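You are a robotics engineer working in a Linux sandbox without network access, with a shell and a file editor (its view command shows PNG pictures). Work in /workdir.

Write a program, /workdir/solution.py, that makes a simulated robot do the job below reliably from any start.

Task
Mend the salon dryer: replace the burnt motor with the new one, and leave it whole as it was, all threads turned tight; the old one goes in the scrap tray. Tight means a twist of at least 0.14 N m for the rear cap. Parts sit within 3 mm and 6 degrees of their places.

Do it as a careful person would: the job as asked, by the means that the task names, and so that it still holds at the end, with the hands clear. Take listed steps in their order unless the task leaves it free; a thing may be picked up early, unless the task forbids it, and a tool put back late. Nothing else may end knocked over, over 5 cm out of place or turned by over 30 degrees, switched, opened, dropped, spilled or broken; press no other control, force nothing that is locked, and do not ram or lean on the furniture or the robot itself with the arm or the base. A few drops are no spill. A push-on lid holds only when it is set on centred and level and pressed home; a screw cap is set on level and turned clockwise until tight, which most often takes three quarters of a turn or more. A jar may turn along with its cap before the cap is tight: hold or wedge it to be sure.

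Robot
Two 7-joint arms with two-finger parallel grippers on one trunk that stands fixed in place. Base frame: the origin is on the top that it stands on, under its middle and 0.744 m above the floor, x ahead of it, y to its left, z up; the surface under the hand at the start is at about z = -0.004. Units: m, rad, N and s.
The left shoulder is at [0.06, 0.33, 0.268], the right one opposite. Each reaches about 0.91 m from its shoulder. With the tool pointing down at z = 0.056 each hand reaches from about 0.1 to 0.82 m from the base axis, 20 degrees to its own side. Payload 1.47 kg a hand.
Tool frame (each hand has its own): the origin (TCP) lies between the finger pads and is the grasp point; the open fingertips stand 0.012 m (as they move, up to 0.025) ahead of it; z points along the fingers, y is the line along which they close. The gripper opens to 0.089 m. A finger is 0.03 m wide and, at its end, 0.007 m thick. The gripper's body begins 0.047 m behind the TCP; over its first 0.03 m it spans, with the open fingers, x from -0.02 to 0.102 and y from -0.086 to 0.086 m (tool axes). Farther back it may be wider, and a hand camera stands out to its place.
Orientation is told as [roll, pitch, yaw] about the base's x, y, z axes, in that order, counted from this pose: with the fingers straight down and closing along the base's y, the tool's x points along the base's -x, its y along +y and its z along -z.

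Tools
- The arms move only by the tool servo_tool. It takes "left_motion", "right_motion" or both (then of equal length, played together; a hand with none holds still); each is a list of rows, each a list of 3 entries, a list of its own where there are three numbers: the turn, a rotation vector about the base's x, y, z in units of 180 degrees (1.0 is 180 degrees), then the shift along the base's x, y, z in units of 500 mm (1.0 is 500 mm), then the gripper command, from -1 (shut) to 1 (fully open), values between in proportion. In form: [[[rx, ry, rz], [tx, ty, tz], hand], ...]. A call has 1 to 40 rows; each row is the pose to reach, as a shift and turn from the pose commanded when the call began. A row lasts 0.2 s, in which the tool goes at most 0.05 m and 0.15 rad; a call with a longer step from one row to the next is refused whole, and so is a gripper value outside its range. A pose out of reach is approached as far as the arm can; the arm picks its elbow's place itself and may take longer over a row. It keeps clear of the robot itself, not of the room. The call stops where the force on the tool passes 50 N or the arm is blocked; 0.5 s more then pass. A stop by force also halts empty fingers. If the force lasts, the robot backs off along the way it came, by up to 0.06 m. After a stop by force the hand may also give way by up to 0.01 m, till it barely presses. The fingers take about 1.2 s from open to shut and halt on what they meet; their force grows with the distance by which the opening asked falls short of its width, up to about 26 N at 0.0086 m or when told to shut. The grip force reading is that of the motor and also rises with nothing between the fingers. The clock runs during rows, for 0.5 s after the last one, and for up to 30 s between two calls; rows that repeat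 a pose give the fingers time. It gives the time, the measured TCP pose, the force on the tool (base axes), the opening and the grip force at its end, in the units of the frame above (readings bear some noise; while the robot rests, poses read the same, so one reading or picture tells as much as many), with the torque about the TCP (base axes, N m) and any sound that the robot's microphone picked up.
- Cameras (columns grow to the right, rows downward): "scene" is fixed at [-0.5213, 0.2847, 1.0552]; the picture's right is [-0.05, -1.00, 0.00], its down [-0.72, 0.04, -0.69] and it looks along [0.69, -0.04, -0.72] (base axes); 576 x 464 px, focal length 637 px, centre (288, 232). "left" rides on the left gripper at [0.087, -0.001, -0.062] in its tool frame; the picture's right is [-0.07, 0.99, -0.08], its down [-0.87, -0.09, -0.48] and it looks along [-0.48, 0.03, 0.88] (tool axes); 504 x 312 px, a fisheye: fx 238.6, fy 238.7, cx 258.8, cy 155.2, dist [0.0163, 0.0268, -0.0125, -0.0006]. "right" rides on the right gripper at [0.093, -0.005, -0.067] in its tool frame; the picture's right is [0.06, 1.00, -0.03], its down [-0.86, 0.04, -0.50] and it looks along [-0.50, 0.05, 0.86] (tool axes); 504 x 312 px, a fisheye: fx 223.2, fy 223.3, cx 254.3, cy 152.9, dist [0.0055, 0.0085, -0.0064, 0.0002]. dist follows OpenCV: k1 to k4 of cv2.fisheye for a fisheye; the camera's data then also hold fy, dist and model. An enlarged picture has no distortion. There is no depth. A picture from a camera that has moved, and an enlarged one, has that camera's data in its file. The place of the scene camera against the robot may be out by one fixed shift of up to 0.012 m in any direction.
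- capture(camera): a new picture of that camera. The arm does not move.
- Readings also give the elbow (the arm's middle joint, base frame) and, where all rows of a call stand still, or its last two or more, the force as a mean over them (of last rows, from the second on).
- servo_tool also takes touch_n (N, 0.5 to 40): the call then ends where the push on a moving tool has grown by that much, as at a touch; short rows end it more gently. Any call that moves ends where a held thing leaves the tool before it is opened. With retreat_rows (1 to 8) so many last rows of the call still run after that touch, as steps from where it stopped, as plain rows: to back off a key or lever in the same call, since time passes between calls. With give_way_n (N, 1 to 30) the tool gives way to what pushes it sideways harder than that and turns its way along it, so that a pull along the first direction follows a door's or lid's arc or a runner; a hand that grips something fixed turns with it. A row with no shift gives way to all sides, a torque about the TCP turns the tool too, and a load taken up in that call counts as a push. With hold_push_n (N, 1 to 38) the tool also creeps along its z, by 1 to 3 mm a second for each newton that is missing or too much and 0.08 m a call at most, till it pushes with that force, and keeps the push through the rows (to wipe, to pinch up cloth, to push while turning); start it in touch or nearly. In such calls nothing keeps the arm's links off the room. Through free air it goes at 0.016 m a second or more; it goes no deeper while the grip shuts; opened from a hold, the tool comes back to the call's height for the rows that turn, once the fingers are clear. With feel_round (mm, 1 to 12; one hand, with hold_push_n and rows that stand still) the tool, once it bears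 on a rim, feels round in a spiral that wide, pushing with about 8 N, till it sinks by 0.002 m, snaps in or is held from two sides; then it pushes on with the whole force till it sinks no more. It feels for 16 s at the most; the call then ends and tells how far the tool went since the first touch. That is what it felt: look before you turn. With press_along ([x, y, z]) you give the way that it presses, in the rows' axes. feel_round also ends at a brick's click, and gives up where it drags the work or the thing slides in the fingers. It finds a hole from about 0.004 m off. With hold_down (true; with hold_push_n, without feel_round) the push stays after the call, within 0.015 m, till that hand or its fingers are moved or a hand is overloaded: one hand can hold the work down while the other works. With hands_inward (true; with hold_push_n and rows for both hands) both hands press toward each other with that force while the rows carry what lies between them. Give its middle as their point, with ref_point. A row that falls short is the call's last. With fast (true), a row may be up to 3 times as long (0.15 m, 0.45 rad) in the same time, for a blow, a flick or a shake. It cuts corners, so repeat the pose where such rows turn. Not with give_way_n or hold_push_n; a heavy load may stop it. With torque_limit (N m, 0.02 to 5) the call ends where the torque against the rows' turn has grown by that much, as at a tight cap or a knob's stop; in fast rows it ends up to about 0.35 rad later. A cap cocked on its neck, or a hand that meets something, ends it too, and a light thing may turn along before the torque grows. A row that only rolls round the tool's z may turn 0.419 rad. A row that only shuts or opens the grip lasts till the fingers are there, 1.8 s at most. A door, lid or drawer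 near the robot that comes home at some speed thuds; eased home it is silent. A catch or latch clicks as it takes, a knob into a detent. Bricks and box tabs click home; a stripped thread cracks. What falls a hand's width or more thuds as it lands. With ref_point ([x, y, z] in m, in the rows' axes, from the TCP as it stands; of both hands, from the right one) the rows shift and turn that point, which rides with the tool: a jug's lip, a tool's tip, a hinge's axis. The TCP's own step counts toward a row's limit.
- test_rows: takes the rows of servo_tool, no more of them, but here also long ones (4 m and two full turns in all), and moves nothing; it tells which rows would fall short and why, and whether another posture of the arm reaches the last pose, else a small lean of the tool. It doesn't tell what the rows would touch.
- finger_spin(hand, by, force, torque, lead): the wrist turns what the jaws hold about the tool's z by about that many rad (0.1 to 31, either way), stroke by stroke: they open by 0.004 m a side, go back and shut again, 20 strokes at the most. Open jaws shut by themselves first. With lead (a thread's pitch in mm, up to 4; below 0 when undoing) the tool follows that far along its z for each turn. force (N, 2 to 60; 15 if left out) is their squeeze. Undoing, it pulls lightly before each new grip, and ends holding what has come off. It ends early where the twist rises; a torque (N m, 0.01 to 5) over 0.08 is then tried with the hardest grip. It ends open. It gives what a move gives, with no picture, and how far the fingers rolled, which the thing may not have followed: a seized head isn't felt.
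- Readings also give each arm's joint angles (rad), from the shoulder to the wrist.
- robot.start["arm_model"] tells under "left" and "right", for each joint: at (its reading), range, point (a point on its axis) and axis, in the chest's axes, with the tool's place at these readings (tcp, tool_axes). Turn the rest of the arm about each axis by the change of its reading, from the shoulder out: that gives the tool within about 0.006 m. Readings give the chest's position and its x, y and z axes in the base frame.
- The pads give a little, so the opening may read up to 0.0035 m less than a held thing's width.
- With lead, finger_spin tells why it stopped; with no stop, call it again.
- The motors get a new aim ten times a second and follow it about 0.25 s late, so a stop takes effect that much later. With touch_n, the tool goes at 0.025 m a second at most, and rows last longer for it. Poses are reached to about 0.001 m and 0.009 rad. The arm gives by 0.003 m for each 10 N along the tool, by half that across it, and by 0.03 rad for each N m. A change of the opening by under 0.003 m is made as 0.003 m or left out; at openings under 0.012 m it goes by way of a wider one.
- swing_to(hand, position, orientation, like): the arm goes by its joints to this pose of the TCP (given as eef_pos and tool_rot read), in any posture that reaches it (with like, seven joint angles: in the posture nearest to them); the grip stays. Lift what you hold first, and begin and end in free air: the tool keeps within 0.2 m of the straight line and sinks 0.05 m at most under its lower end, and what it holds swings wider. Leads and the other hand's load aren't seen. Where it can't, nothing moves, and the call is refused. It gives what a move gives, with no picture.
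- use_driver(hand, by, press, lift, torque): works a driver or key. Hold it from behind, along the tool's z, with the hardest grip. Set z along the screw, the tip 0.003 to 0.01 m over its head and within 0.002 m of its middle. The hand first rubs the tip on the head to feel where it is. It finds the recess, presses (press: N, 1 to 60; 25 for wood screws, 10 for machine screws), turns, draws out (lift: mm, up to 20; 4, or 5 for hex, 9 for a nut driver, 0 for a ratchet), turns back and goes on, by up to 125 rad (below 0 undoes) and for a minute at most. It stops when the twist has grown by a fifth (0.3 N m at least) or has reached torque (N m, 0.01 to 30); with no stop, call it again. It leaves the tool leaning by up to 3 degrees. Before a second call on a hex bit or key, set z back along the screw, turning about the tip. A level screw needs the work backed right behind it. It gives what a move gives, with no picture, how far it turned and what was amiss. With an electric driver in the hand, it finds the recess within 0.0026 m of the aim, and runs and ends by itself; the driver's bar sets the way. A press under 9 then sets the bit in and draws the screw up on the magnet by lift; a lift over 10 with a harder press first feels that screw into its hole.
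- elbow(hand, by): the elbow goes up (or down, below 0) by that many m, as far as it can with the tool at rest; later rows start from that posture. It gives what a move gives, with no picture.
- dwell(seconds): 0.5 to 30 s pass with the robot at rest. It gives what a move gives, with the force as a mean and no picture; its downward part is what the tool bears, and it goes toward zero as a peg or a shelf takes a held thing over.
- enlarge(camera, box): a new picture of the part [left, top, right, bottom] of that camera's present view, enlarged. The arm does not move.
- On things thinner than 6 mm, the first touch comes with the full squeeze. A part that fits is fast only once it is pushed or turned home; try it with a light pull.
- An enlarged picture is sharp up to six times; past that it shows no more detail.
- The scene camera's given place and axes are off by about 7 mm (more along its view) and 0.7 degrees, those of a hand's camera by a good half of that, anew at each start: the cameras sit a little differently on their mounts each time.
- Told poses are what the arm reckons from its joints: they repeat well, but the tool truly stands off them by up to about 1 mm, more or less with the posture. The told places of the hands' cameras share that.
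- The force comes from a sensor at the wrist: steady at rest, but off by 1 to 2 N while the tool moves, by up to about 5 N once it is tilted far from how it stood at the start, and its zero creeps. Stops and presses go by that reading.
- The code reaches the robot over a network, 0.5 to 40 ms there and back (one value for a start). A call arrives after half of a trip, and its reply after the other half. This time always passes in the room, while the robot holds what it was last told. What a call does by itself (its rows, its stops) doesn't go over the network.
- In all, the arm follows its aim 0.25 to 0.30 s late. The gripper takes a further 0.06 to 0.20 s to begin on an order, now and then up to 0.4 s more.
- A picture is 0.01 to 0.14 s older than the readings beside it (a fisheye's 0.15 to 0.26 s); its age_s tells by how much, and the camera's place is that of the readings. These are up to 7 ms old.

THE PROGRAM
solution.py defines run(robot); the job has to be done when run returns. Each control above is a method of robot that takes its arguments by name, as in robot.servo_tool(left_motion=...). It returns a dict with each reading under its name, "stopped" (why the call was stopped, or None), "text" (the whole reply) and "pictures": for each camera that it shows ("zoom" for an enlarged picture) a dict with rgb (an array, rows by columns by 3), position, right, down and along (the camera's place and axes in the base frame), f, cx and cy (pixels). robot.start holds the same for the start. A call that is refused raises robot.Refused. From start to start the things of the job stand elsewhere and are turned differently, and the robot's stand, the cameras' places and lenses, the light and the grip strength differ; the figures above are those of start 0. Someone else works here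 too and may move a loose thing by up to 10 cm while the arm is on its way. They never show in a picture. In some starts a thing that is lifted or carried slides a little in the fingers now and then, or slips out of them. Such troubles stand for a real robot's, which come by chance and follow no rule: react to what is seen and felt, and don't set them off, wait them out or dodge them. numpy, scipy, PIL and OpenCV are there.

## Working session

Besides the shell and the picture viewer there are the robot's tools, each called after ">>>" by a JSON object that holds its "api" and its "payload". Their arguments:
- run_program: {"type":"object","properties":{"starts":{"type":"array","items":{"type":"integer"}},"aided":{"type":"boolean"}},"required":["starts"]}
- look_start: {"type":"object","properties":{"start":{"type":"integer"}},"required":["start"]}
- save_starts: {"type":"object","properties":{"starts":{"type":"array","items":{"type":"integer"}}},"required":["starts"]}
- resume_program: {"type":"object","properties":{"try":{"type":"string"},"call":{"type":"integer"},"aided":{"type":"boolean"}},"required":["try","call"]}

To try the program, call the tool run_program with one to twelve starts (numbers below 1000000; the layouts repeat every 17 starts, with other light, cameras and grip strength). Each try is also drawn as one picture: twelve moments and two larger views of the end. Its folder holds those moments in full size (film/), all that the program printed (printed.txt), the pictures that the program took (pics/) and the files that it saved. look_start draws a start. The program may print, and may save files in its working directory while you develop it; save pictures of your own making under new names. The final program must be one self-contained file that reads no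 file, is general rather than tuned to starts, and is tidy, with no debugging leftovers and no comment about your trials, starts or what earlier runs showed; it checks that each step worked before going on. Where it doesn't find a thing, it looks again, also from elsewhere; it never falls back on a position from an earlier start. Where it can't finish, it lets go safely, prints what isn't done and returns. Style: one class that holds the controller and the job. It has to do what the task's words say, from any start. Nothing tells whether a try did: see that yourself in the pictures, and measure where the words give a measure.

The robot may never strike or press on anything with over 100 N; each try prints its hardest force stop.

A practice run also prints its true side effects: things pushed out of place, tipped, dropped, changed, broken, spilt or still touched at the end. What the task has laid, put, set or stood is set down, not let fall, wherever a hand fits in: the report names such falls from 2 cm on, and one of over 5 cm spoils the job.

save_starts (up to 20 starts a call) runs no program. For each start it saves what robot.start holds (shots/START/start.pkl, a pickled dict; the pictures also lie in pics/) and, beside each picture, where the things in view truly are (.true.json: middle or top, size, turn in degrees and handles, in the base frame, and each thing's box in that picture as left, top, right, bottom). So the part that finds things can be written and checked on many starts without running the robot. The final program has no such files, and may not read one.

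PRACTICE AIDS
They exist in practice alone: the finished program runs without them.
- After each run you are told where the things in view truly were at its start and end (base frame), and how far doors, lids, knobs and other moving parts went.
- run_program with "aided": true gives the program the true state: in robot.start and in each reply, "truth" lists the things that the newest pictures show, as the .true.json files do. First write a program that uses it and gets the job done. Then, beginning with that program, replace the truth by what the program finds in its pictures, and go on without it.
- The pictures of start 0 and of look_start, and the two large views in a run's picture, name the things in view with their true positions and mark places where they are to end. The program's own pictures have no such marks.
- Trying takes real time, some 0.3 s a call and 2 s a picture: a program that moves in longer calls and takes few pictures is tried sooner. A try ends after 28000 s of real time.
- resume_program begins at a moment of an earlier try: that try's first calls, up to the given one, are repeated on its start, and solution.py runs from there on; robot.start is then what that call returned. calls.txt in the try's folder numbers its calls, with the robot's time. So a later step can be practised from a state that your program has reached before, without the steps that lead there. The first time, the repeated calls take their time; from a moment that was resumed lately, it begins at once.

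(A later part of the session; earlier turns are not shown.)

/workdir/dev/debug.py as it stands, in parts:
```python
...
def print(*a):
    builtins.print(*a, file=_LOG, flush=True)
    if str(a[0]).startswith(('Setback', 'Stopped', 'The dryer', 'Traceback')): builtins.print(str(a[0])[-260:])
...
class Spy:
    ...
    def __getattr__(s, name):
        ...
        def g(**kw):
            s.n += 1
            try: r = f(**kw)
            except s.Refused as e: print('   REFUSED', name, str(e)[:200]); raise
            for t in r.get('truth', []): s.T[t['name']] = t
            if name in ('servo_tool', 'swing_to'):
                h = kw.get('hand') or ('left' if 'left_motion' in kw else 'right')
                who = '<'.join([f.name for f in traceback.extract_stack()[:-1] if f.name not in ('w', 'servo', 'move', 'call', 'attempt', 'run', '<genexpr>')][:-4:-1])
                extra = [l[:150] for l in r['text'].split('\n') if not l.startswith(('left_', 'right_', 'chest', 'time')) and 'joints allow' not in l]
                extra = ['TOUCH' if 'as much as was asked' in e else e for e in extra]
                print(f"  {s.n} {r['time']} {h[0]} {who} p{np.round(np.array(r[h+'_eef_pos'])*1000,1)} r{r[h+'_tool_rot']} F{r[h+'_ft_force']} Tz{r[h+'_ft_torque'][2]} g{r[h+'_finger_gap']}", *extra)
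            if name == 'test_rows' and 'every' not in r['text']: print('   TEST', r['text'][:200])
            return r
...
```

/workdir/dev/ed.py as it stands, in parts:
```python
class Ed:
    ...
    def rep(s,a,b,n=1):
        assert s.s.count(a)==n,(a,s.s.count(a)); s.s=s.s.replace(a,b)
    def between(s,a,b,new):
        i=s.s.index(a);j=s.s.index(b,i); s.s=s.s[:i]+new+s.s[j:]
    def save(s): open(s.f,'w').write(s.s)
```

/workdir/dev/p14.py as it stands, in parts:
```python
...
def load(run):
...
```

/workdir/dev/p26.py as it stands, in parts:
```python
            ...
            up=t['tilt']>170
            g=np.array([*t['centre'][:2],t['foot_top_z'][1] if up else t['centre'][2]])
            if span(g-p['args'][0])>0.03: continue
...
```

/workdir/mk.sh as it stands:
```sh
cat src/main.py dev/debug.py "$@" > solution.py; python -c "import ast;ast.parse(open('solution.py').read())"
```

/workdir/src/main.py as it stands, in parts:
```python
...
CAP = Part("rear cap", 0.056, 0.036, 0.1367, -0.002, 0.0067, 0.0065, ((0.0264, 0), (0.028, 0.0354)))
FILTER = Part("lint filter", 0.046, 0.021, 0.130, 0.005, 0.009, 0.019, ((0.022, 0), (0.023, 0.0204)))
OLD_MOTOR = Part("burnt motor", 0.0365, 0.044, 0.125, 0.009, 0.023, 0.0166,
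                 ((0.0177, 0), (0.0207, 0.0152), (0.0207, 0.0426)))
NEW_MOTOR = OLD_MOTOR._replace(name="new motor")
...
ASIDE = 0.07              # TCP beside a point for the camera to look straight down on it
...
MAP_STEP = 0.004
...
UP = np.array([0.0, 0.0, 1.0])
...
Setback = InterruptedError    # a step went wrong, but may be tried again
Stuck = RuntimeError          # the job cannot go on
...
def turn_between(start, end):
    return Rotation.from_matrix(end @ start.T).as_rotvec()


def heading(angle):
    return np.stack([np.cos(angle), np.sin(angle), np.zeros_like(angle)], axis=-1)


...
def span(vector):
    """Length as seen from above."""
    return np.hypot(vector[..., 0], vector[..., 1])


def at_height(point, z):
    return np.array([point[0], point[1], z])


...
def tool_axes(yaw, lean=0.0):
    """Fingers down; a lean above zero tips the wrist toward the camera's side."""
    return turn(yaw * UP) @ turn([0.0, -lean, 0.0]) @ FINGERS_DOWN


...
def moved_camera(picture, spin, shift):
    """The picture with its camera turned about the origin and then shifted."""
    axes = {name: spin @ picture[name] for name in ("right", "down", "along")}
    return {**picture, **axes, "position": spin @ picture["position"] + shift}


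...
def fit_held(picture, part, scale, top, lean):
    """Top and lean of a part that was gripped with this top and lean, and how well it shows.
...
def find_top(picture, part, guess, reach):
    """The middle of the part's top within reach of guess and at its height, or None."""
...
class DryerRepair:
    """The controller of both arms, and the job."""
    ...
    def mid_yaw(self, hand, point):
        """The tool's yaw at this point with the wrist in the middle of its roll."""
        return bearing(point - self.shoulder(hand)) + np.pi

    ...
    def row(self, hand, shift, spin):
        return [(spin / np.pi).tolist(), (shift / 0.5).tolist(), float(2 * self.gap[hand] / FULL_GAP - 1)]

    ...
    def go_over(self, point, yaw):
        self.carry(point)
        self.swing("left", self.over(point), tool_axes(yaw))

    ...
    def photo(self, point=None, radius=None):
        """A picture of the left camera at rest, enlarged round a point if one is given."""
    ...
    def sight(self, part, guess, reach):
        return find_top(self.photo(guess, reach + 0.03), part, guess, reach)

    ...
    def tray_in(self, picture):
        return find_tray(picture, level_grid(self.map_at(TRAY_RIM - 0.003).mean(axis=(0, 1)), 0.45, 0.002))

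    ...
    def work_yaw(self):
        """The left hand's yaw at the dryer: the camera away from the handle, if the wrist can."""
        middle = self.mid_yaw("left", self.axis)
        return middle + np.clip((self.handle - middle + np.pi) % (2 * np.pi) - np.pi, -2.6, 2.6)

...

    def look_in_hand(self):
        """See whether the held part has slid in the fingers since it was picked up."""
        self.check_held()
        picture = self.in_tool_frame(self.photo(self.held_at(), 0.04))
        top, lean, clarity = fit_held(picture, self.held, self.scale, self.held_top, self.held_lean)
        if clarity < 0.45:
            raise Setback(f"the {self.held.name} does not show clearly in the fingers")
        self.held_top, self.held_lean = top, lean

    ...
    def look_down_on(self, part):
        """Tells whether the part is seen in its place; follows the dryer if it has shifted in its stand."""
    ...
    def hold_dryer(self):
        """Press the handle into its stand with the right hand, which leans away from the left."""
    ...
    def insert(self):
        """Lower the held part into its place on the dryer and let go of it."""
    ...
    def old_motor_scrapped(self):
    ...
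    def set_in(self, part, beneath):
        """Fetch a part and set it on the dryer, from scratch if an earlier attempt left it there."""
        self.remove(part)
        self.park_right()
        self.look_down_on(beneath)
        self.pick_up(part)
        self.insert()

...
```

```bash
cd /workdir && cat > dev/p28.py <<'E'
# robustness of find_top / fit_held to extra colour casts
import sys; sys.path.insert(0,'dev'); from p14 import *
VAR={'none':(1,1,1),'blue':(0.92,1,1.08),'red':(1.08,1,0.92),'dark':(0.7,0.7,0.7),'bright':(1.25,1.25,1.25),'blur':None}
def cast(pic,g):
    if g is None: return {**pic,'rgb':cv2.GaussianBlur(pic['rgb'],(0,0),1.0)}
    return {**pic,'rgb':np.clip(pic['rgb']*np.array(g),0,255).astype(np.uint8)}
seen=set(); tot=collections.Counter(); bad=collections.Counter(); clar=collections.defaultdict(list)
PARTS={p.name:p for p in (CAP,FILTER,OLD_MOTOR,NEW_MOTOR)}
t0=time.time()
for run in sorted(glob.glob('runs/03[1-4]*/pics.pkl')+glob.glob('runs/039*/pics.pkl')+glob.glob('runs/047*/pics.pkl'),reverse=True):
    st=run.split('/')[1].split('_')[1]
    if st in seen or int(st[5:])%2!=int(sys.argv[1]) or time.time()-t0>500: continue
    P=U(open(run,'rb')).load(); seen.add(st)
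    for p in P:
        if not p.get('args') or p['pic'].get('model')=='fisheye': continue
        held=p['held'][0]
        if p['who'][-1]=='look_in_hand':
            pos,ax=p['pose']; pic=moved_camera(p['pic'],ax.T,-ax.T@pos)
            for k in ('none','dark','blur'):
                clar[held,k].append(fit_held(cast(pic,VAR[k]),PARTS[held],p['scale'],p['held'][1],p['held'][2])[2])
            continue
        for part in PARTS.values():
            t=p['T'].get(part.name)
            if t is None or t['tilt']>5 or held==part.name: continue
            g=np.array([*t['centre'][:2],t['foot_top_z'][1]]); a=p['args'][0]
            if span(g-a)>0.03 or abs(g[2]-a[2])>0.003: continue
            def ok(v):
                r=find_top(cast(p['pic'],v),part,at_height(g,a[2]),0.012); return r is not None and span(r-g)<0.006
            if not ok(VAR['none']): continue
            key=(part.name,p['who'][-2]); tot[key]+=1
            for k,v in VAR.items():
                if k!='none' and not ok(v): bad[key+(k,)]+=1
print(len(seen),'starts')
for k in sorted(tot): print(k,tot[k],{v:bad[k+(v,)] for v in VAR if bad[k+(v,)]})
for k,v in sorted(clar.items()): print(k,len(v),np.round(np.sort(v)[:4],2))
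E
(OMP_NUM_THREADS=1 timeout 570 python dev/p28.py 0 > /tmp/c0.txt 2>&1 &) ; OMP_NUM_THREADS=1 timeout 570 python dev/p28.py 1 > /tmp/c1.txt 2>&1; sleep 8; cat /tmp/c0.txt /tmp/c1.txt
```

```text
20 starts
('burnt motor', '<genexpr>') 3 {}
('burnt motor', 'old_motor_scrapped') 18 {}
('burnt motor', 'scrap_old_motor') 6 {}
('burnt motor', 'search_part') 1 {}
('lint filter', 'look_down_on') 30 {}
('lint filter', 'pick_up') 31 {}
('lint filter', 'search_part') 2 {}
('new motor', 'look_down_on') 30 {}
('new motor', 'pick_up') 45 {}
('new motor', 'search_part') 22 {}
('new motor', 'search_standing') 5 {}
('rear cap', 'calibrate') 43 {}
('rear cap', 'look_down_on') 5 {}
('rear cap', 'look_over_work') 4 {}
('rear cap', 'pick_up') 30 {}
('rear cap', 'search_dryer') 7 {}
('lint filter', 'blur') 15 [0.66 0.66 0.66 0.66]
('lint filter', 'dark') 15 [0.65 0.65 0.66 0.66]
('lint filter', 'none') 15 [0.67 0.67 0.67 0.67]
('new motor', 'blur') 15 [0.68 0.7  0.7  0.71]
('new motor', 'dark') 15 [0.68 0.7  0.7  0.71]
('new motor', 'none') 15 [0.69 0.71 0.71 0.72]
('rear cap', 'blur') 16 [0.78 0.8  0.8  0.8 ]
('rear cap', 'dark') 16 [0.77 0.79 0.79 0.79]
('rear cap', 'none') 16 [0.79 0.8  0.8  0.8 ]
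20 starts
('burnt motor', 'old_motor_scrapped') 20 {}
('burnt motor', 'scrap_old_motor') 6 {}
('burnt motor', 'search_part') 3 {}
('lint filter', 'look_down_on') 32 {}
('lint filter', 'pick_up') 32 {}
('new motor', 'look_down_on') 32 {'bright': 2}
('new motor', 'pick_up') 43 {}
('new motor', 'search_part') 17 {}
('new motor', 'search_standing') 5 {}
('rear cap', 'calibrate') 70 {}
('rear cap', 'look_down_on') 6 {}
('rear cap', 'look_over_work') 4 {}
('rear cap', 'pick_up') 33 {}
('rear cap', 'search_dryer') 11 {}
('rear cap', 'search_part') 1 {}
('lint filter', 'blur') 16 [0.65 0.66 0.66 0.67]
('lint filter', 'dark') 16 [0.65 0.65 0.66 0.66]
('lint filter', 'none') 16 [0.66 0.67 0.67 0.68]
('new motor', 'blur') 20 [0.65 0.67 0.67 0.68]
('new motor', 'dark') 20 [0.65 0.67 0.67 0.67]
('new motor', 'none') 20 [0.66 0.68 0.68 0.68]
('rear cap', 'blur') 20 [0.75 0.79 0.8  0.8 ]
('rear cap', 'dark') 20 [0.74 0.78 0.79 0.79]
('rear cap', 'none') 20 [0.75 0.79 0.8  0.8 ]
```

```bash
cd /workdir && cat > /tmp/e.py <<'E'
import sys; sys.path.insert(0,'dev'); from ed import Ed
e=Ed()
e.rep('''    def map_at(self, height, step=MAP_STEP):''','''    def sight_all_round(self, part, place, reach):
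        """Go over a place and look at it from up to three sides; gives the part's top there, or None."""
        for roll in (0.0, 1.5, -1.5):
            self.go_over(place, self.mid_yaw("left", place) + roll)
            top = self.sight(part, place, reach)
            if top is not None:
                return top
        return None

    def map_at(self, height, step=MAP_STEP):''')
e.between('''    def look_down_on(self, part):''','''    def hold_dryer(self):''','''    def follow_dryer(self, topmost):
        """Look straight down on the dryer's topmost part, in case the dryer has shifted in its stand."""
        seat, yaw = self.seat(topmost), self.work_yaw()
        self.go_over(seat + ASIDE * heading(yaw), yaw)
        top = self.sight(topmost, seat, 0.008)
        if top is not None and span(top - seat) > 0.0025:
            self.axis = at_height(top, self.axis[2])

    def check_in_place(self, part):
        if self.sight_all_round(part, self.seat(part), 0.008) is None:
            raise Setback(f"the {part.name} is not seen in its place")

''')
e.between('''    def old_motor_scrapped(self):''','''    def set_in(self, part, beneath):''','''    def old_motor_scrapped(self):
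        top = self.sight_all_round(OLD_MOTOR, self.places[OLD_MOTOR], 0.05)
        middle, half_width = self.tray_in(self.photo()) or self.tray
        return top is not None and span(top - middle) < half_width

''')
e.rep('self.look_down_on(beneath)','self.follow_dryer(beneath)')
e.rep('''        if not self.look_down_on(part):
            raise Setback(f"the {part.name} is not seen in its place")
''','''        self.check_in_place(part)
''')
e.rep('''        self.go_over(self.axis, self.mid_yaw("left", self.axis) + 0.9)
        if self.sight(CAP, self.seat(CAP), 0.008) is None:
            raise Setback("the rear cap is not seen on the dryer")
''','''        self.check_in_place(CAP)
''')
e.save()
E
cat dev/ed.py; python /tmp/e.py; diff src/v6.py src/main.py; cp src/main.py src/v7.py; cp src/main.py solution.py; python -m pyflakes solution.py 2>&1 | head
```

```text
class Ed:
    def __init__(s,f='/workdir/src/main.py'): s.f=f;s.s=open(f).read()
    def rep(s,a,b,n=1):
        assert s.s.count(a)==n,(a,s.s.count(a)); s.s=s.s.replace(a,b)
    def between(s,a,b,new):
        i=s.s.index(a);j=s.s.index(b,i); s.s=s.s[:i]+new+s.s[j:]
    def save(s): open(s.f,'w').write(s.s)
281c281,282
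<     """Tells whether the part is a motor and the colour round the point is that of the other one."""
---
>     """Tells whether the part is a motor and the colour round the point is that of the other one:
>     the burnt motor is dark and brown, the new one bright and grey."""
283,284c284,285
<     red, _, blue = colours_at(picture, point + circle[None], 0.001).mean(axis=(0, 1))
<     ruled_out = NEW_MOTOR if red > 1.45 * blue else OLD_MOTOR
---
>     red, green, blue = colours_at(picture, point + circle[None], 0.001).mean(axis=(0, 1))
>     ruled_out = NEW_MOTOR if red > 1.35 * blue * (green / 100) ** 0.25 else OLD_MOTOR
545a547
>         path = entry, at_height(target, entry[2]), target - 0.003 * UP
548,549c550,551
<             path = [(point, tool_axes(yaw, lean)) for point in (entry, at_height(target, entry[2]), target - 0.003 * UP)]
<             if self.try_swing(self.over(entry), tool_axes(yaw)) and self.in_reach("left", path):
---
>             poses = [(point, tool_axes(yaw, lean)) for point in path]
>             if self.try_swing(self.over(entry), tool_axes(yaw)) and self.in_reach("left", poses):
581a584,592
>     def sight_all_round(self, part, place, reach):
>         """Go over a place and look at it from up to three sides; gives the part's top there, or None."""
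>         for roll in (0.0, 1.5, -1.5):
>             self.go_over(place, self.mid_yaw("left", place) + roll)
>             top = self.sight(part, place, reach)
>             if top is not None:
>                 return top
>         return None
> 
651,652c662,663
<         in_reach = self.bench & (out > 0.1) & (out < 0.58) & (self.map[..., 0] > -0.05)
<         for guess in peaks(scores * in_reach, self.map_at(height), 0.41, 0.05, 4):
---
>         usable = self.bench & (out > 0.1) & (out < 0.58) & (self.map[..., 0] > -0.05)
>         for guess in peaks(scores * usable, self.map_at(height), 0.41, 0.05, 4):
921,923c932,934
<     def look_down_on(self, part):
<         """Tells whether the part is seen in its place; follows the dryer if it has shifted in its stand."""
<         seat, yaw = self.seat(part), self.work_yaw()
---
>     def follow_dryer(self, topmost):
>         """Look straight down on the dryer's topmost part, in case the dryer has shifted in its stand."""
>         seat, yaw = self.seat(topmost), self.work_yaw()
925c936
<         top = self.sight(part, seat, 0.008)
---
>         top = self.sight(topmost, seat, 0.008)
928c939,942
<         return top is not None
---
> 
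>     def check_in_place(self, part):
>         if self.sight_all_round(part, self.seat(part), 0.008) is None:
>             raise Setback(f"the {part.name} is not seen in its place")
1094,1100c1108,1110
<         place = self.places[OLD_MOTOR]
<         for roll in (0.0, 1.5, -1.5):
<             self.go_over(place, self.mid_yaw("left", place) + roll)
<             top, (middle, half_width) = self.sight(OLD_MOTOR, place, 0.05), self.tray_in(self.photo()) or self.tray
<             if top is not None:
<                 return span(top - middle) < half_width
<         return False
---
>         top = self.sight_all_round(OLD_MOTOR, self.places[OLD_MOTOR], 0.05)
>         middle, half_width = self.tray_in(self.photo()) or self.tray
>         return top is not None and span(top - middle) < half_width
1105a1116
>         self.follow_dryer(beneath)
1107d1117
<         self.look_down_on(beneath)
1113,1114c1123
<         if not self.look_down_on(part):
<             raise Setback(f"the {part.name} is not seen in its place")
---
>         self.check_in_place(part)
1124,1126c1133
<         self.go_over(self.axis, self.mid_yaw("left", self.axis) + 0.9)
<         if self.sight(CAP, self.seat(CAP), 0.008) is None:
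<             raise Setback("the rear cap is not seen on the dryer")
---
>         self.check_in_place(CAP)
python3.13: No module named pyflakes
```

>>> {"api": "run_program", "payload": {"starts": [203,212,213,214,215,216,217,218,219,220,221,222]}}

```text
start 203: the program ran to its end; ended at 571 s after 318 calls; force stops 0; side effects: none; picture: runs/050_start203/film.png
truly, at the start (base frame, m): new motor middle [0.012, 0.199, 0.021], turned -126.0 degrees; lint filter middle [0.234, 0.199, 0.119], turned -88.0 degrees; rear cap middle [0.234, 0.199, 0.119], turned 88.0 degrees; scrap top [0.275, 0.366, 0.002], turned -84.0 degrees; leaflet middle [0.533, 0.109, 0.126], turned -91.0 degrees; salon dryer middle [0.237, 0.12, 0.056], turned -88.0 degrees; scrap tray middle [0.275, 0.366, 0.011], turned -84.0 degrees
truly, at the end (base frame, m): lint filter middle [0.235, 0.198, 0.12], turned -101.0 degrees; rear cap middle [0.235, 0.199, 0.118], turned -49.0 degrees; burnt motor middle [0.28, 0.366, 0.025], turned -171.0 degrees; scrap top [0.275, 0.366, 0.002], turned -84.0 degrees; salon dryer middle [0.237, 0.119, 0.056], turned -88.0 degrees; scrap tray middle [0.275, 0.366, 0.011], turned -84.0 degrees; leaflet middle [0.533, 0.109, 0.126], turned -91.0 degrees
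The dryer is mended.

start 212: the program ran to its end; ended at 590 s after 326 calls; force stops 0; side effects: none; picture: runs/050_start212/film.png
truly, at the start (base frame, m): new motor middle [0.197, 0.164, 0.017], turned -65.0 degrees; lint filter middle [0.314, 0.082, 0.111], turned -133.0 degrees; rear cap middle [0.314, 0.082, 0.11], turned -133.0 degrees; scrap top [0.389, 0.249, 0.0], turned -116.0 degrees; leaflet middle [0.541, -0.043, 0.133], turned -124.0 degrees; salon dryer middle [0.262, 0.027, 0.051], turned -133.0 degrees; scrap tray middle [0.389, 0.249, 0.009], turned -116.0 degrees
truly, at the end (base frame, m): lint filter middle [0.314, 0.081, 0.112], turned -139.0 degrees; rear cap middle [0.314, 0.081, 0.11], turned 146.0 degrees; burnt motor middle [0.393, 0.252, 0.022], turned 172.0 degrees; scrap top [0.389, 0.249, 0.0], turned -116.0 degrees; salon dryer middle [0.261, 0.027, 0.051], turned -134.0 degrees; leaflet middle [0.541, -0.043, 0.133], turned -124.0 degrees; scrap tray middle [0.389, 0.249, 0.009], turned -116.0 degrees
Setback: stopped in row 5 (left hand): the held thing left the tool; the commanded pose is now the measured one
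The dryer is mended.

start 213: the program ran to its end; ended at 558 s after 315 calls; force stops 0; side effects: none; picture: runs/050_start213/film.png
truly, at the start (base frame, m): new motor middle [0.115, -0.006, 0.019], turned -85.0 degrees; lint filter middle [0.313, 0.145, 0.12], turned -96.0 degrees; rear cap middle [0.313, 0.145, 0.118], turned -96.0 degrees; scrap top [0.295, 0.278, 0.001], turned -126.0 degrees; salon dryer middle [0.304, 0.064, 0.055], turned -96.0 degrees; scrap tray middle [0.295, 0.278, 0.009], turned -126.0 degrees; leaflet middle [0.574, 0.199, 0.126], turned -113.0 degrees
truly, at the end (base frame, m): lint filter middle [0.313, 0.145, 0.12], turned -97.0 degrees; rear cap middle [0.313, 0.145, 0.118], turned 96.0 degrees; burnt motor middle [0.297, 0.274, 0.023], turned -172.0 degrees; scrap top [0.295, 0.278, 0.001], turned -126.0 degrees; salon dryer middle [0.304, 0.064, 0.055], turned -97.0 degrees; scrap tray middle [0.295, 0.278, 0.009], turned -126.0 degrees; leaflet middle [0.574, 0.199, 0.126], turned -113.0 degrees
The dryer is mended.

start 214: the program ran to its end; ended at 570 s after 318 calls; force stops 0; side effects: none; picture: runs/050_start214/film.png
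truly, at the start (base frame, m): new motor middle [0.218, 0.034, 0.013], turned 138.0 degrees; lint filter middle [0.336, 0.213, 0.111], turned -86.0 degrees; rear cap middle [0.336, 0.213, 0.11], turned 54.0 degrees; scrap top [0.266, 0.431, -0.005], turned -87.0 degrees; leaflet middle [0.557, 0.277, 0.134], turned -97.0 degrees; scrap tray middle [0.266, 0.431, 0.004], turned -87.0 degrees; salon dryer middle [0.342, 0.134, 0.048], turned -86.0 degrees
truly, at the end (base frame, m): lint filter middle [0.336, 0.212, 0.111], turned -31.0 degrees; rear cap middle [0.336, 0.212, 0.109], turned -135.0 degrees; burnt motor middle [0.267, 0.421, 0.017], turned -104.0 degrees; scrap top [0.266, 0.431, -0.005], turned -87.0 degrees; salon dryer middle [0.341, 0.134, 0.048], turned -86.0 degrees; leaflet middle [0.557, 0.277, 0.134], turned -97.0 degrees; scrap tray middle [0.266, 0.431, 0.004], turned -87.0 degrees
The dryer is mended.

start 215: the program ran to its end; ended at 541 s after 307 calls; force stops 0; side effects: none; picture: runs/050_start215/film.png
truly, at the start (base frame, m): new motor middle [0.383, 0.165, 0.021], turned -89.0 degrees; lint filter middle [0.323, 0.078, 0.121], turned -141.0 degrees; rear cap middle [0.323, 0.078, 0.121], turned 27.0 degrees; scrap top [0.335, 0.241, 0.002], turned -141.0 degrees; leaflet middle [0.571, -0.074, 0.142], turned -140.0 degrees; scrap tray middle [0.335, 0.241, 0.011], turned -141.0 degrees; salon dryer middle [0.26, 0.027, 0.056], turned -141.0 degrees
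truly, at the end (base frame, m): lint filter middle [0.323, 0.077, 0.121], turned -134.0 degrees; rear cap middle [0.323, 0.077, 0.119], turned -83.0 degrees; burnt motor middle [0.342, 0.244, 0.025], turned 169.0 degrees; scrap top [0.335, 0.241, 0.002], turned -141.0 degrees; salon dryer middle [0.259, 0.027, 0.056], turned -142.0 degrees; scrap tray middle [0.335, 0.241, 0.011], turned -141.0 degrees; leaflet middle [0.571, -0.074, 0.142], turned -140.0 degrees
The dryer is mended.

start 216: the program ran to its end; ended at 538 s after 299 calls; force stops 0; side effects: none; picture: runs/050_start216/film.png
truly, at the start (base frame, m): new motor middle [0.277, 0.29, 0.017], turned -131.0 degrees; lint filter middle [0.363, 0.139, 0.111], turned -130.0 degrees; rear cap middle [0.363, 0.139, 0.109], turned -130.0 degrees; scrap top [0.475, 0.294, 0.0], turned -129.0 degrees; leaflet middle [0.553, -0.046, 0.137], turned -131.0 degrees; salon dryer middle [0.315, 0.081, 0.05], turned -130.0 degrees; scrap tray middle [0.475, 0.294, 0.008], turned -129.0 degrees
truly, at the end (base frame, m): lint filter middle [0.364, 0.138, 0.111], turned -130.0 degrees; rear cap middle [0.364, 0.138, 0.109], turned 141.0 degrees; burnt motor middle [0.487, 0.295, 0.021], turned -144.0 degrees; scrap top [0.475, 0.294, 0.0], turned -129.0 degrees; salon dryer middle [0.315, 0.081, 0.05], turned -131.0 degrees; leaflet middle [0.553, -0.046, 0.137], turned -131.0 degrees; scrap tray middle [0.475, 0.294, 0.008], turned -129.0 degrees
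The dryer is mended.

start 217: the program ran to its end; ended at 570 s after 318 calls; force stops 0; side effects: none; picture: runs/050_start217/film.png
truly, at the start (base frame, m): new motor middle [0.015, 0.188, 0.014], turned 25.0 degrees; lint filter middle [0.324, 0.128, 0.108], turned -136.0 degrees; rear cap middle [0.324, 0.128, 0.108], turned 32.0 degrees; scrap top [0.378, 0.291, -0.003], turned -133.0 degrees; leaflet middle [0.465, 0.025, 0.123], turned -140.0 degrees; salon dryer middle [0.27, 0.075, 0.048], turned -136.0 degrees; scrap tray middle [0.378, 0.291, 0.006], turned -133.0 degrees
truly, at the end (base frame, m): lint filter middle [0.323, 0.127, 0.108], turned -142.0 degrees; rear cap middle [0.324, 0.128, 0.107], turned 180.0 degrees; burnt motor middle [0.378, 0.295, 0.018], turned -174.0 degrees; scrap top [0.378, 0.291, -0.003], turned -133.0 degrees; salon dryer middle [0.269, 0.075, 0.048], turned -136.0 degrees; leaflet middle [0.465, 0.025, 0.123], turned -140.0 degrees; scrap tray middle [0.378, 0.291, 0.006], turned -133.0 degrees
The dryer is mended.

start 218: the simulator could not run this start; take another

start 219: the program ran to its end; ended at 554 s after 315 calls; force stops 0; side effects: none; picture: runs/050_start219/film.png
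truly, at the start (base frame, m): new motor middle [0.104, 0.1, 0.016], turned 33.0 degrees; lint filter middle [0.325, 0.114, 0.11], turned -139.0 degrees; rear cap middle [0.325, 0.114, 0.109], turned -11.0 degrees; scrap top [0.345, 0.294, -0.001], turned -83.0 degrees; leaflet middle [0.471, -0.109, 0.123], turned -145.0 degrees; salon dryer middle [0.268, 0.065, 0.05], turned -139.0 degrees; scrap tray middle [0.345, 0.294, 0.008], turned -83.0 degrees
truly, at the end (base frame, m): lint filter middle [0.325, 0.114, 0.11], turned -147.0 degrees; rear cap middle [0.325, 0.114, 0.108], turned 105.0 degrees; burnt motor middle [0.345, 0.295, 0.02], turned -84.0 degrees; scrap top [0.345, 0.294, -0.001], turned -83.0 degrees; salon dryer middle [0.268, 0.065, 0.05], turned -139.0 degrees; leaflet middle [0.471, -0.109, 0.123], turned -145.0 degrees; scrap tray middle [0.345, 0.294, 0.008], turned -83.0 degrees
The dryer is mended.

start 220: the program ran to its end; ended at 596 s after 338 calls; force stops 0; side effects: none; picture: runs/050_start220/film.png
truly, at the start (base frame, m): new motor middle [0.012, 0.199, 0.021], turned -126.0 degrees; lint filter middle [0.234, 0.199, 0.119], turned -88.0 degrees; rear cap middle [0.234, 0.199, 0.119], turned 88.0 degrees; scrap top [0.275, 0.366, 0.002], turned -84.0 degrees; leaflet middle [0.533, 0.109, 0.126], turned -91.0 degrees; scrap tray middle [0.275, 0.366, 0.011], turned -84.0 degrees; salon dryer middle [0.237, 0.12, 0.056], turned -88.0 degrees
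truly, at the end (base frame, m): lint filter middle [0.235, 0.198, 0.12], turned -99.0 degrees; rear cap middle [0.235, 0.199, 0.118], turned -45.0 degrees; burnt motor middle [0.277, 0.362, 0.025], turned -169.0 degrees; scrap top [0.275, 0.366, 0.002], turned -84.0 degrees; salon dryer middle [0.237, 0.119, 0.056], turned -88.0 degrees; scrap tray middle [0.275, 0.366, 0.011], turned -84.0 degrees; leaflet middle [0.533, 0.109, 0.126], turned -91.0 degrees
Setback: the right hand fell short
Setback: the right hand fell short
The dryer is mended.

start 221: the program ran to its end; ended at 538 s after 311 calls; force stops 0; side effects: none; picture: runs/050_start221/film.png
truly, at the start (base frame, m): new motor middle [0.321, 0.059, 0.018], turned -73.0 degrees; lint filter middle [0.247, 0.111, 0.117], turned -133.0 degrees; rear cap middle [0.247, 0.111, 0.116], turned -46.0 degrees; scrap top [0.235, 0.308, 0.0], turned -78.0 degrees; leaflet middle [0.495, 0.006, 0.139], turned -134.0 degrees; salon dryer middle [0.192, 0.053, 0.054], turned -133.0 degrees
truly, at the end (base frame, m): lint filter middle [0.247, 0.11, 0.118], turned -149.0 degrees; rear cap middle [0.247, 0.111, 0.116], turned -139.0 degrees; burnt motor middle [0.25, 0.318, 0.022], turned -166.0 degrees; scrap top [0.235, 0.308, 0.0], turned -78.0 degrees; salon dryer middle [0.192, 0.053, 0.054], turned -134.0 degrees; leaflet middle [0.495, 0.006, 0.139], turned -134.0 degrees; scrap tray middle [0.235, 0.308, 0.009], turned -78.0 degrees
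The dryer is mended.

start 222: the program ran to its end; ended at 571 s after 331 calls; force stops 0; side effects: none; picture: runs/050_start222/film.png
truly, at the start (base frame, m): new motor middle [0.107, 0.205, 0.018], turned 12.0 degrees; lint filter middle [0.313, 0.25, 0.113], turned -86.0 degrees; rear cap middle [0.313, 0.25, 0.112], turned 6.0 degrees; scrap top [0.192, 0.321, 0.001], turned -82.0 degrees; leaflet middle [0.551, 0.165, 0.13], turned -97.0 degrees; salon dryer middle [0.318, 0.174, 0.052], turned -86.0 degrees; scrap tray middle [0.192, 0.321, 0.008], turned -82.0 degrees
truly, at the end (base frame, m): new motor middle [0.107, 0.205, 0.018], turned 12.0 degrees; lint filter middle [0.312, 0.424, 0.007], turned -168.0 degrees; rear cap middle [0.391, 0.364, 0.014], turned 19.0 degrees; burnt motor middle [0.403, 0.464, 0.018], turned -7.0 degrees; scrap top [0.192, 0.321, 0.001], turned -82.0 degrees; salon dryer middle [0.318, 0.175, 0.052], turned -86.0 degrees; scrap tray middle [0.192, 0.321, 0.008], turned -82.0 degrees; leaflet middle [0.551, 0.165, 0.13], turned -97.0 degrees
Setback: the left hand fell short
Setback: the left hand fell short
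Setback: the left hand fell short
Setback: the left hand fell short
Setback: the left hand fell short
Stopped: the left hand fell short. Not done: put the burnt motor in the scrap tray; fit the new motor; fit the lint filter; screw the rear cap tight; look over the work.
```

```bash
cd /workdir && sed -i "s/ and 'joints allow' not in l//" dev/debug.py && sed -i 's/extra = \[l\[:150\]/extra = [l[:260]/' dev/debug.py && cat > /tmp/x.py <<'E'

_push = DryerRepair.push_in
def push_in(s, part, b): raise Stuck('test over')
DryerRepair.push_in = push_in
TRIES = 3
E
sh mk.sh /tmp/x.py
```

```text
(no output)
```

>>> {"api": "run_program", "payload": {"starts": [220,222], "aided": true}}

```text
start 220: the program ran to its end; ended at 305 s after 162 calls; force stops 0; side effects: none; picture: runs/051_start220/film.png
truly, at the start (base frame, m): new motor middle [0.012, 0.199, 0.021], turned -126.0 degrees; lint filter middle [0.234, 0.199, 0.119], turned -88.0 degrees; rear cap middle [0.234, 0.199, 0.119], turned 88.0 degrees; scrap top [0.275, 0.366, 0.002], turned -84.0 degrees; leaflet middle [0.533, 0.109, 0.126], turned -91.0 degrees; scrap tray middle [0.275, 0.366, 0.011], turned -84.0 degrees; salon dryer middle [0.237, 0.12, 0.056], turned -88.0 degrees
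truly, at the end (base frame, m): new motor middle [0.012, 0.199, 0.021], turned -126.0 degrees; lint filter middle [0.375, 0.481, 0.009], turned -119.0 degrees; rear cap middle [0.415, 0.385, 0.017], turned 105.0 degrees; burnt motor middle [0.277, 0.363, 0.025], turned -170.0 degrees; scrap top [0.275, 0.366, 0.002], turned -84.0 degrees; scrap tray middle [0.275, 0.366, 0.011], turned -84.0 degrees; salon dryer middle [0.238, 0.12, 0.056], turned -88.0 degrees; leaflet middle [0.533, 0.109, 0.126], turned -91.0 degrees
Setback: the right hand fell short
Setback: the right hand fell short
Stopped: test over. Not done: fit the new motor; fit the lint filter; screw the rear cap tight; look over the work.

start 222: the program ran to its end; ended at 433 s after 242 calls; force stops 0; side effects: none; picture: runs/051_start222/film.png
truly, at the start (base frame, m): new motor middle [0.107, 0.205, 0.018], turned 12.0 degrees; lint filter middle [0.313, 0.25, 0.113], turned -86.0 degrees; rear cap middle [0.313, 0.25, 0.112], turned 6.0 degrees; scrap top [0.192, 0.321, 0.001], turned -82.0 degrees; leaflet middle [0.551, 0.165, 0.13], turned -97.0 degrees; salon dryer middle [0.318, 0.174, 0.052], turned -86.0 degrees; scrap tray middle [0.192, 0.321, 0.008], turned -82.0 degrees
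truly, at the end (base frame, m): new motor middle [0.107, 0.205, 0.018], turned 12.0 degrees; lint filter middle [0.308, 0.428, 0.007], turned -167.0 degrees; rear cap middle [0.387, 0.368, 0.014], turned 9.0 degrees; burnt motor middle [0.399, 0.468, 0.018], turned -98.0 degrees; scrap top [0.192, 0.321, 0.001], turned -82.0 degrees; salon dryer middle [0.318, 0.174, 0.052], turned -86.0 degrees; scrap tray middle [0.192, 0.321, 0.008], turned -82.0 degrees; leaflet middle [0.551, 0.165, 0.13], turned -97.0 degrees
Setback: the left hand fell short
Setback: the left hand fell short
Setback: the left hand fell short
Stopped: the left hand fell short. Not done: put the burnt motor in the scrap tray; fit the new motor; fit the lint filter; screw the rear cap tight; look over the work.
```

View /workdir/runs/050_start222/film.png

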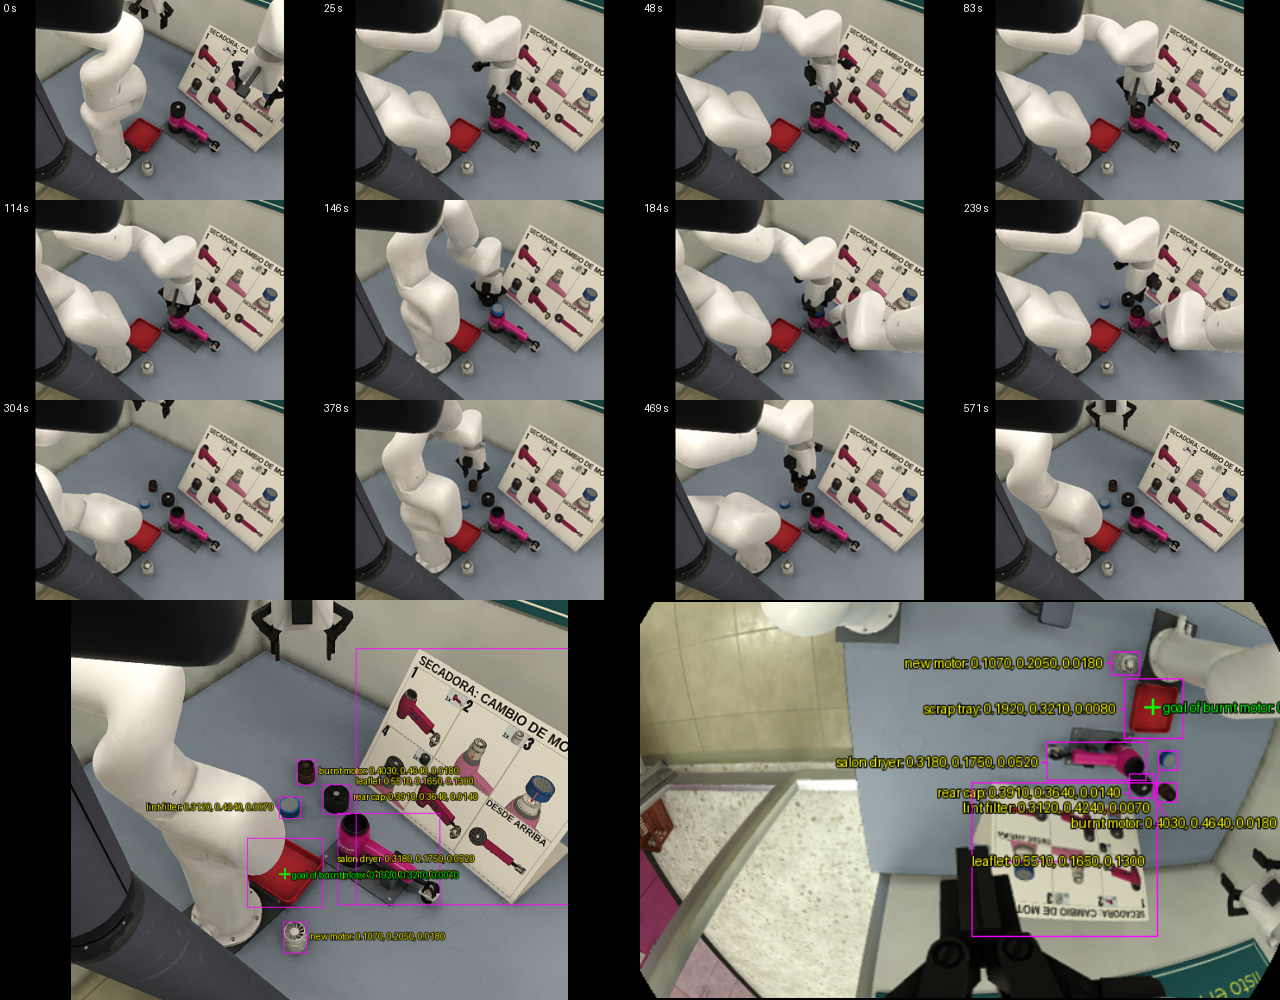

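```bash
cd /workdir && grep -B7 -A3 "^Setback" runs/051_start222/log.txt | cut -c1-420; grep TABLE runs/051_start222/log.txt; echo; grep -B4 -A8 "^Setback" runs/051_start220/log.txt | cut -c1-420; grep TABLE runs/051_start220/log.txt; grep hold_dryer runs/051_start220/log.txt | cut -c1-300
```

```text
  139 258.0 l carry<reach_for<put_in_tray p[310.5 335.9 217. ] r[0.0, -0.002, -1.23] F[0.6, 0.0, -0.2] Tz-0.01 g0.0356 left joints allow a turn about the tool's z of: [6.283, -2.094]
  140 259.8 l swing<try_swing<reach_for p[310.7 336.1 217. ] r[0.0, -0.002, -2.051] F[0.2, 0.4, -0.2] Tz-0.01 g0.0356
REACH [0.1997 0.3145 0.0527] [1.2 0.3]
  144 266.2 l move_clear<put_in_tray<scrap_old_motor p[310.3 336.2  95.6] r[-0.002, -0.297, -2.053] F[0.3, 0.1, -0.3] Tz-0.01 g0.0356 left joints allow a turn about the tool's z of: [4.887, -2.443]
  145 271.3 l move_clear<put_in_tray<scrap_old_motor p[199.5 314.4  94.9] r[-0.003, -0.302, -2.051] F[0.6, 0.5, 0.0] Tz-0.03 g0.0356 left joints allow a turn about the tool's z of: [3.665, -1.396]
  146 272.4 l move_clear<put_down<put_in_tray p[200.7 315.9  81.8] r[-0.002, -0.3, -2.051] F[0.7, 0.1, 0.0] Tz-0.03 g0.0356 left hand out of reach, approached as far as the arm can: row 1 (row 1: the arm would meet the robot's body; short by 0.004 m and 0.0 rad) left joints allow a turn about the tool's z of: [3.491, 0.0]
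  147 273.3 l lower<put_down<put_in_tray p[200.8 315.9  81.9] r[-0.002, -0.3, -2.051] F[0.6, 0.1, -0.2] Tz-0.03 g0.0356 left hand out of reach, approached as far as the arm can: row 2 (row 2: the arm would meet the robot's body; short by 0.004 m and 0.0 rad) left joints allow a turn about the tool's z of: [3.491, 0.0]
Setback: the left hand fell short
  148 274.1 l rise<carry<reach_for p[200.2 316.5 116.5] r[-0.004, -0.304, -2.052] F[0.9, -0.1, -0.5] Tz-0.05 g0.0356 left joints allow a turn about the tool's z of: [3.665, -1.396]
  149 275.2 l rise<carry<reach_for p[249.1 311.9 217.8] r[-0.001, -0.3, -2.049] F[0.8, -0.1, -0.2] Tz-0.04 g0.0356 left joints allow a turn about the tool's z of: [5.411, -1.745]
  151 280.2 l carry<reach_for<free_spot p[398.9 469.  217.3] r[0.002, -0.298, -1.567] F[0.7, 0.2, -0.1] Tz-0.04 g0.0356 left joints allow a turn about the tool's z of: [4.014, -2.269]
--
  180 325.9 l carry<reach_for<put_in_tray p[315.4 337.2 216.7] r[-0.002, -0.002, -3.114] F[0.4, 0.4, -0.3] Tz-0.01 g0.0356 left joints allow a turn about the tool's z of: [4.363, -4.363]
  181 328.8 l swing<try_swing<reach_for p[315.  335.9 217.2] r[0.0, 0.0, -2.0] F[0.2, -0.2, -0.4] Tz-0.01 g0.0356
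REACH [0.2077 0.3213 0.0527] [1.2 0.3]
  185 335.3 l move_clear<put_in_tray<scrap_old_motor p[314.5 336.5  95.2] r[0.002, -0.3, -2.0] F[0.3, 0.4, -0.8] Tz-0.02 g0.0356 left joints allow a turn about the tool's z of: [4.887, -2.443]
  186 340.2 l move_clear<put_in_tray<scrap_old_motor p[207.5 321.3  95.2] r[0.0, -0.3, -2.0] F[0.5, 0.0, -0.4] Tz-0.02 g0.0356 left joints allow a turn about the tool's z of: [3.665, -1.571]
  187 341.4 l move_clear<put_down<put_in_tray p[208.4 323.1  77.3] r[0.0, -0.302, -2.0] F[0.3, 0.2, -0.3] Tz-0.01 g0.0356 left joints allow a turn about the tool's z of: [3.665, -1.047]
  188 343.0 l lower<put_down<put_in_tray p[208.6 323.1  71.3] r[0.0, -0.3, -2.0] F[0.4, -0.1, 0.0] Tz-0.02 g0.0356 left hand out of reach, approached as far as the arm can: row 5 (row 5: the arm would meet the robot's body; short by 0.004 m and 0.0 rad) left joints allow a turn about the tool's z of: [3.491, 0.0]
Setback: the left hand fell short
  189 343.8 l rise<carry<reach_for p[208.1 323.  105.6] r[0.0, -0.3, -2.0] F[0.6, 0.2, -0.6] Tz-0.02 g0.0356 left joints allow a turn about the tool's z of: [3.665, -1.396]
  190 344.9 l rise<carry<reach_for p[249.8 321.6 217.4] r[0.0, -0.3, -1.998] F[0.5, 0.3, -0.5] Tz-0.02 g0.0356 left joints allow a turn about the tool's z of: [5.411, -1.92]
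  192 349.6 l carry<reach_for<free_spot p[398.9 468.4 217. ] r[0.002, -0.3, -1.567] F[0.2, 0.3, -0.4] Tz-0.02 g0.0356 left joints allow a turn about the tool's z of: [4.014, -2.269]
--
  219 391.0 l carry<reach_for<put_in_tray p[314.7 336.  217.5] r[-0.002, -0.003, -3.119] F[0.3, 0.3, -0.3] Tz-0.01 g0.0353 left joints allow a turn about the tool's z of: [4.363, -4.363]
  220 393.2 l swing<try_swing<reach_for p[314.3 336.2 216.7] r[0.0, -0.002, -2.002] F[0.4, 0.2, -0.6] Tz-0.01 g0.0353
REACH [0.2077 0.3213 0.0527] [1.2 0.3]
  224 399.7 l move_clear<put_in_tray<scrap_old_motor p[314.7 336.5  95.6] r[0.004, -0.298, -2.002] F[0.8, 0.3, -0.3] Tz-0.03 g0.0353 left joints allow a turn about the tool's z of: [4.887, -2.443]
  225 404.6 l move_clear<put_in_tray<scrap_old_motor p[207.5 321.2  95.2] r[0.002, -0.298, -2.002] F[0.5, 0.6, -0.6] Tz-0.02 g0.0353 left joints allow a turn about the tool's z of: [3.665, -1.571]
  226 405.9 l move_clear<put_down<put_in_tray p[208.7 323.7  77.4] r[0.0, -0.3, -2.004] F[0.4, 0.4, -0.4] Tz-0.01 g0.0353 left joints allow a turn about the tool's z of: [3.665, -1.222]
  227 407.6 l lower<put_down<put_in_tray p[209.1 323.8  70.5] r[0.002, -0.299, -2.002] F[0.1, 0.3, -0.6] Tz0.0 g0.0353 left hand out of reach, approached as far as the arm can: row 6 (row 6: the arm would meet the robot's body; short by 0.004 m and 0.0 rad) left joints allow a turn about the tool's z of: [3.491, 0.0]
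Setback: the left hand fell short
  228 408.4 l rise<carry<reach_for p[208.4 324.4 105. ] r[0.002, -0.299, -2.002] F[0.6, 0.3, -0.4] Tz-0.03 g0.0353 left joints allow a turn about the tool's z of: [3.665, -1.396]
  229 409.7 l rise<carry<reach_for p[249.9 322.9 217.3] r[0.002, -0.299, -2.002] F[0.6, 0.4, -0.8] Tz-0.02 g0.0353 left joints allow a turn about the tool's z of: [5.411, -1.92]
  231 414.4 l carry<reach_for<free_spot p[398.6 468.4 216.5] r[0.005, -0.299, -1.571] F[0.3, 0.6, -0.2] Tz-0.02 g0.0353 left joints allow a turn about the tool's z of: [4.014, -2.269]
TABLE -0.0029 0.969 handle -89.0 tray (array([0.1847, 0.3162, 0.0149]), np.float64(0.05882176467941102))

  1 1.7 r park_right<survey<<module> p[524.1  12.9 432.7] r[0.0, 0.0, 0.0] F[-0.3, 0.6, 0.1] Tz0.01 g0.0888 right hand out of reach, approached as far as the arm can: row 5 (row 5: the arm is stretched; short by 0.017 m and 0.0 rad) right joints allow a turn about the tool's z of: [5.585, -0.524]
Setback: the right hand fell short
  2 2.5 l grip<recover<<module> p[372.4 521.4 306.9] r[0.0, 0.0, -0.002] F[0.1, 0.0, -0.1] Tz0.0 g0.0888 left joints allow a turn about the tool's z of: [6.283, -1.745]
  3 3.2 r park_right<recover<<module> p[523.2  12.5 433.6] r[-0.002, 0.002, 0.0] F[0.0, 0.3, 0.0] Tz0.01 g0.0888 right hand out of reach, approached as far as the arm can: row 1 (row 1: the arm is stretched; short by 0.016 m and 0.0 rad) right joints allow a turn about the tool's z of: [5.585, -0.524]
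  4 4.0 r park_right<survey<<module> p[521.8  12.4 436. ] r[0.0, -0.002, 0.0] F[0.3, -0.2, 0.1] Tz0.0 g0.0888 right hand out of reach, approached as far as the arm can: row 1 (row 1: the arm is stretched; short by 0.015 m and 0.0 rad) right joints allow a turn about the tool's z of: [5.585, -0.524]
Setback: the right hand fell short
  5 4.8 r park_right<recover<<module> p[520.6  11.8 436.7] r[0.0, 0.0, 0.0] F[-0.1, 0.3, 0.0] Tz0.01 g0.0888 right hand out of reach, approached as far as the arm can: row 1 (row 1: the arm is stretched; short by 0.012 m and 0.0 rad) right joints allow a turn about the tool's z of: [5.585, -0.524]
  6 5.5 r park_right<survey<<module> p[520.4  11.2 438.4] r[0.001, -0.002, 0.0] F[-0.1, 0.3, -0.3] Tz0.0 g0.0888 right hand out of reach, approached as far as the arm can: row 1 (row 1: the arm is stretched; short by 0.012 m and 0.0 rad) right joints allow a turn about the tool's z of: [5.585, -0.524]
  7 7.7 r swing<park_right<survey p[ 196.3 -158.4  549.7] r[-0.002, -0.002, 0.197] F[0.1, 0.4, 0.2] Tz0.01 g0.0888
  8 8.4 l rise<go_to_lookout<survey p[372.1 521.1 329.8] r[0.0, 0.0, -0.002] F[0.1, 0.3, 0.1] Tz-0.01 g0.0888 left joints allow a turn about the tool's z of: [6.283, -1.745]
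  9 11.9 l swing<try_swing<go_to_lookout p[365.7 424.6 420.2] r[0.0, 0.297, -2.842] F[-0.7, -0.9, -0.7] Tz0.04 g0.0888
  12 14.5 l swing<try_swing<go_to_lookout p[360.3 220.1 420.1] r[-0.002, 0.3, 2.787] F[-0.4, -0.8, -0.4] Tz0.04 g0.0888
  15 17.2 l swing<try_swing<go_to_lookout p[232.6  60.9 419.8] r[-0.002, 0.304, 2.145] F[0.0, -0.2, 0.2] Tz0.0 g0.0888
  18 19.3 l swing<try_swing<go_to_lookout p[233.1  61.1 419.9] r[0.0, 0.304, 2.147] F[0.2, -0.2, -0.1] Tz0.0 g0.0888
TABLE -0.0009 1.016 handle -88.0 tray (array([0.2768, 0.3624, 0.0233]), np.float64(0.05400000000000005))
  85 159.9 r grip<hold_dryer<take_off p[ 196.7 -157.6  549.6] r[-0.002, 0.0, 0.197] F[0.1, 0.4, -0.1] Tz0.01 g0.0 right joints allow a turn about the tool's z of: [6.283, -1.92]
  86 161.9 r swing<hold_dryer<take_off p[233.8 114.  396.4] r[0.445, -0.003, -0.234] F[0.3, 0.4, 0.7] Tz0.02 g0.0
  87 173.7 r move_clear<hold_dryer<take_off p[234.1 113.5 116.9] r[0.445, -0.003, -0.234] F[0.0, 0.7, 0.3] Tz0.01 g0.0 right joints allow a turn about the tool's z of: [5.061, -1.047]
  88 176.5 r lower<hold_dryer<take_off p[234.6 113.7  99.4] r[0.447, -0.003, -0.234] F[0.2, 0.5, 0.4] Tz0.04 g0.0 right joints allow a turn about the tool's z of: [5.76, -2.269] TOUCH
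  89 178.9 r hold_dryer<take_off<remove p[234.5 114.3  99.2] r[0.452, -0.002, -0.232] F[-0.2, -2.9, 9.1] Tz0.09 g0.0 right joints allow a turn about the tool's z of: [5.585, -2.269]
```

```bash
cd /workdir && sed -n 138,147p runs/051_start222/calls.txt; cat > /tmp/x.py <<'E'

def run(robot):
    if 'left' not in robot.start['pictures']: robot.start['pictures'].update(robot.capture(camera='left')['pictures'])
    s = DryerRepair(robot)
    entry = np.array([0.3105,0.336,0.0955]); target=np.array([0.1997,0.3145,0.0527])
    mid = s.mid_yaw('left', target)
    def test(roll, lean, gap, n, dz=0.003, tgt=target):
        s.gap['left']=gap
        a = tool_axes(mid+roll, lean); start, sa = s.aim['left']
        pts=[entry, at_height(tgt, entry[2]), tgt-dz*UP]
        poses=[(entry,a)]
        for p,q in zip(pts,pts[1:]): poses += [(p+(q-p)*k/n,a) for k in range(1,n+1)]
        rows=[s.row('left',p-start,turn_between(sa,ax)) for p,ax in poses]
        return robot.test_rows(left_motion=rows)['text'][:330].replace('\n',' | ')
    for gap in (0,0.0356,0.055):
        for n in (1,15):
            builtins.print(gap,n,test(1.2,0.3,gap,n))
    for lean in (0.3,0.2):
      for roll in np.arange(-1.6,1.7,0.4):
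        builtins.print(lean, round(roll,1), [int('fall short' not in test(roll,lean,0.055,1,0.003,target-[d,0,0])) for d in (-0.01,0,0.005,0.01,0.015,0.02,0.03,0.04)])
E
sh mk.sh /tmp/x.py
```

```text
138 255.6 s test_rows
139 258.0 s servo_tool
140 259.8 s swing_to
141 259.8 s test_rows
142 260.8 s dwell
143 260.8 s capture
144 266.2 s servo_tool
145 271.3 s servo_tool
146 272.4 s servo_tool
147 273.3 s servo_tool
```

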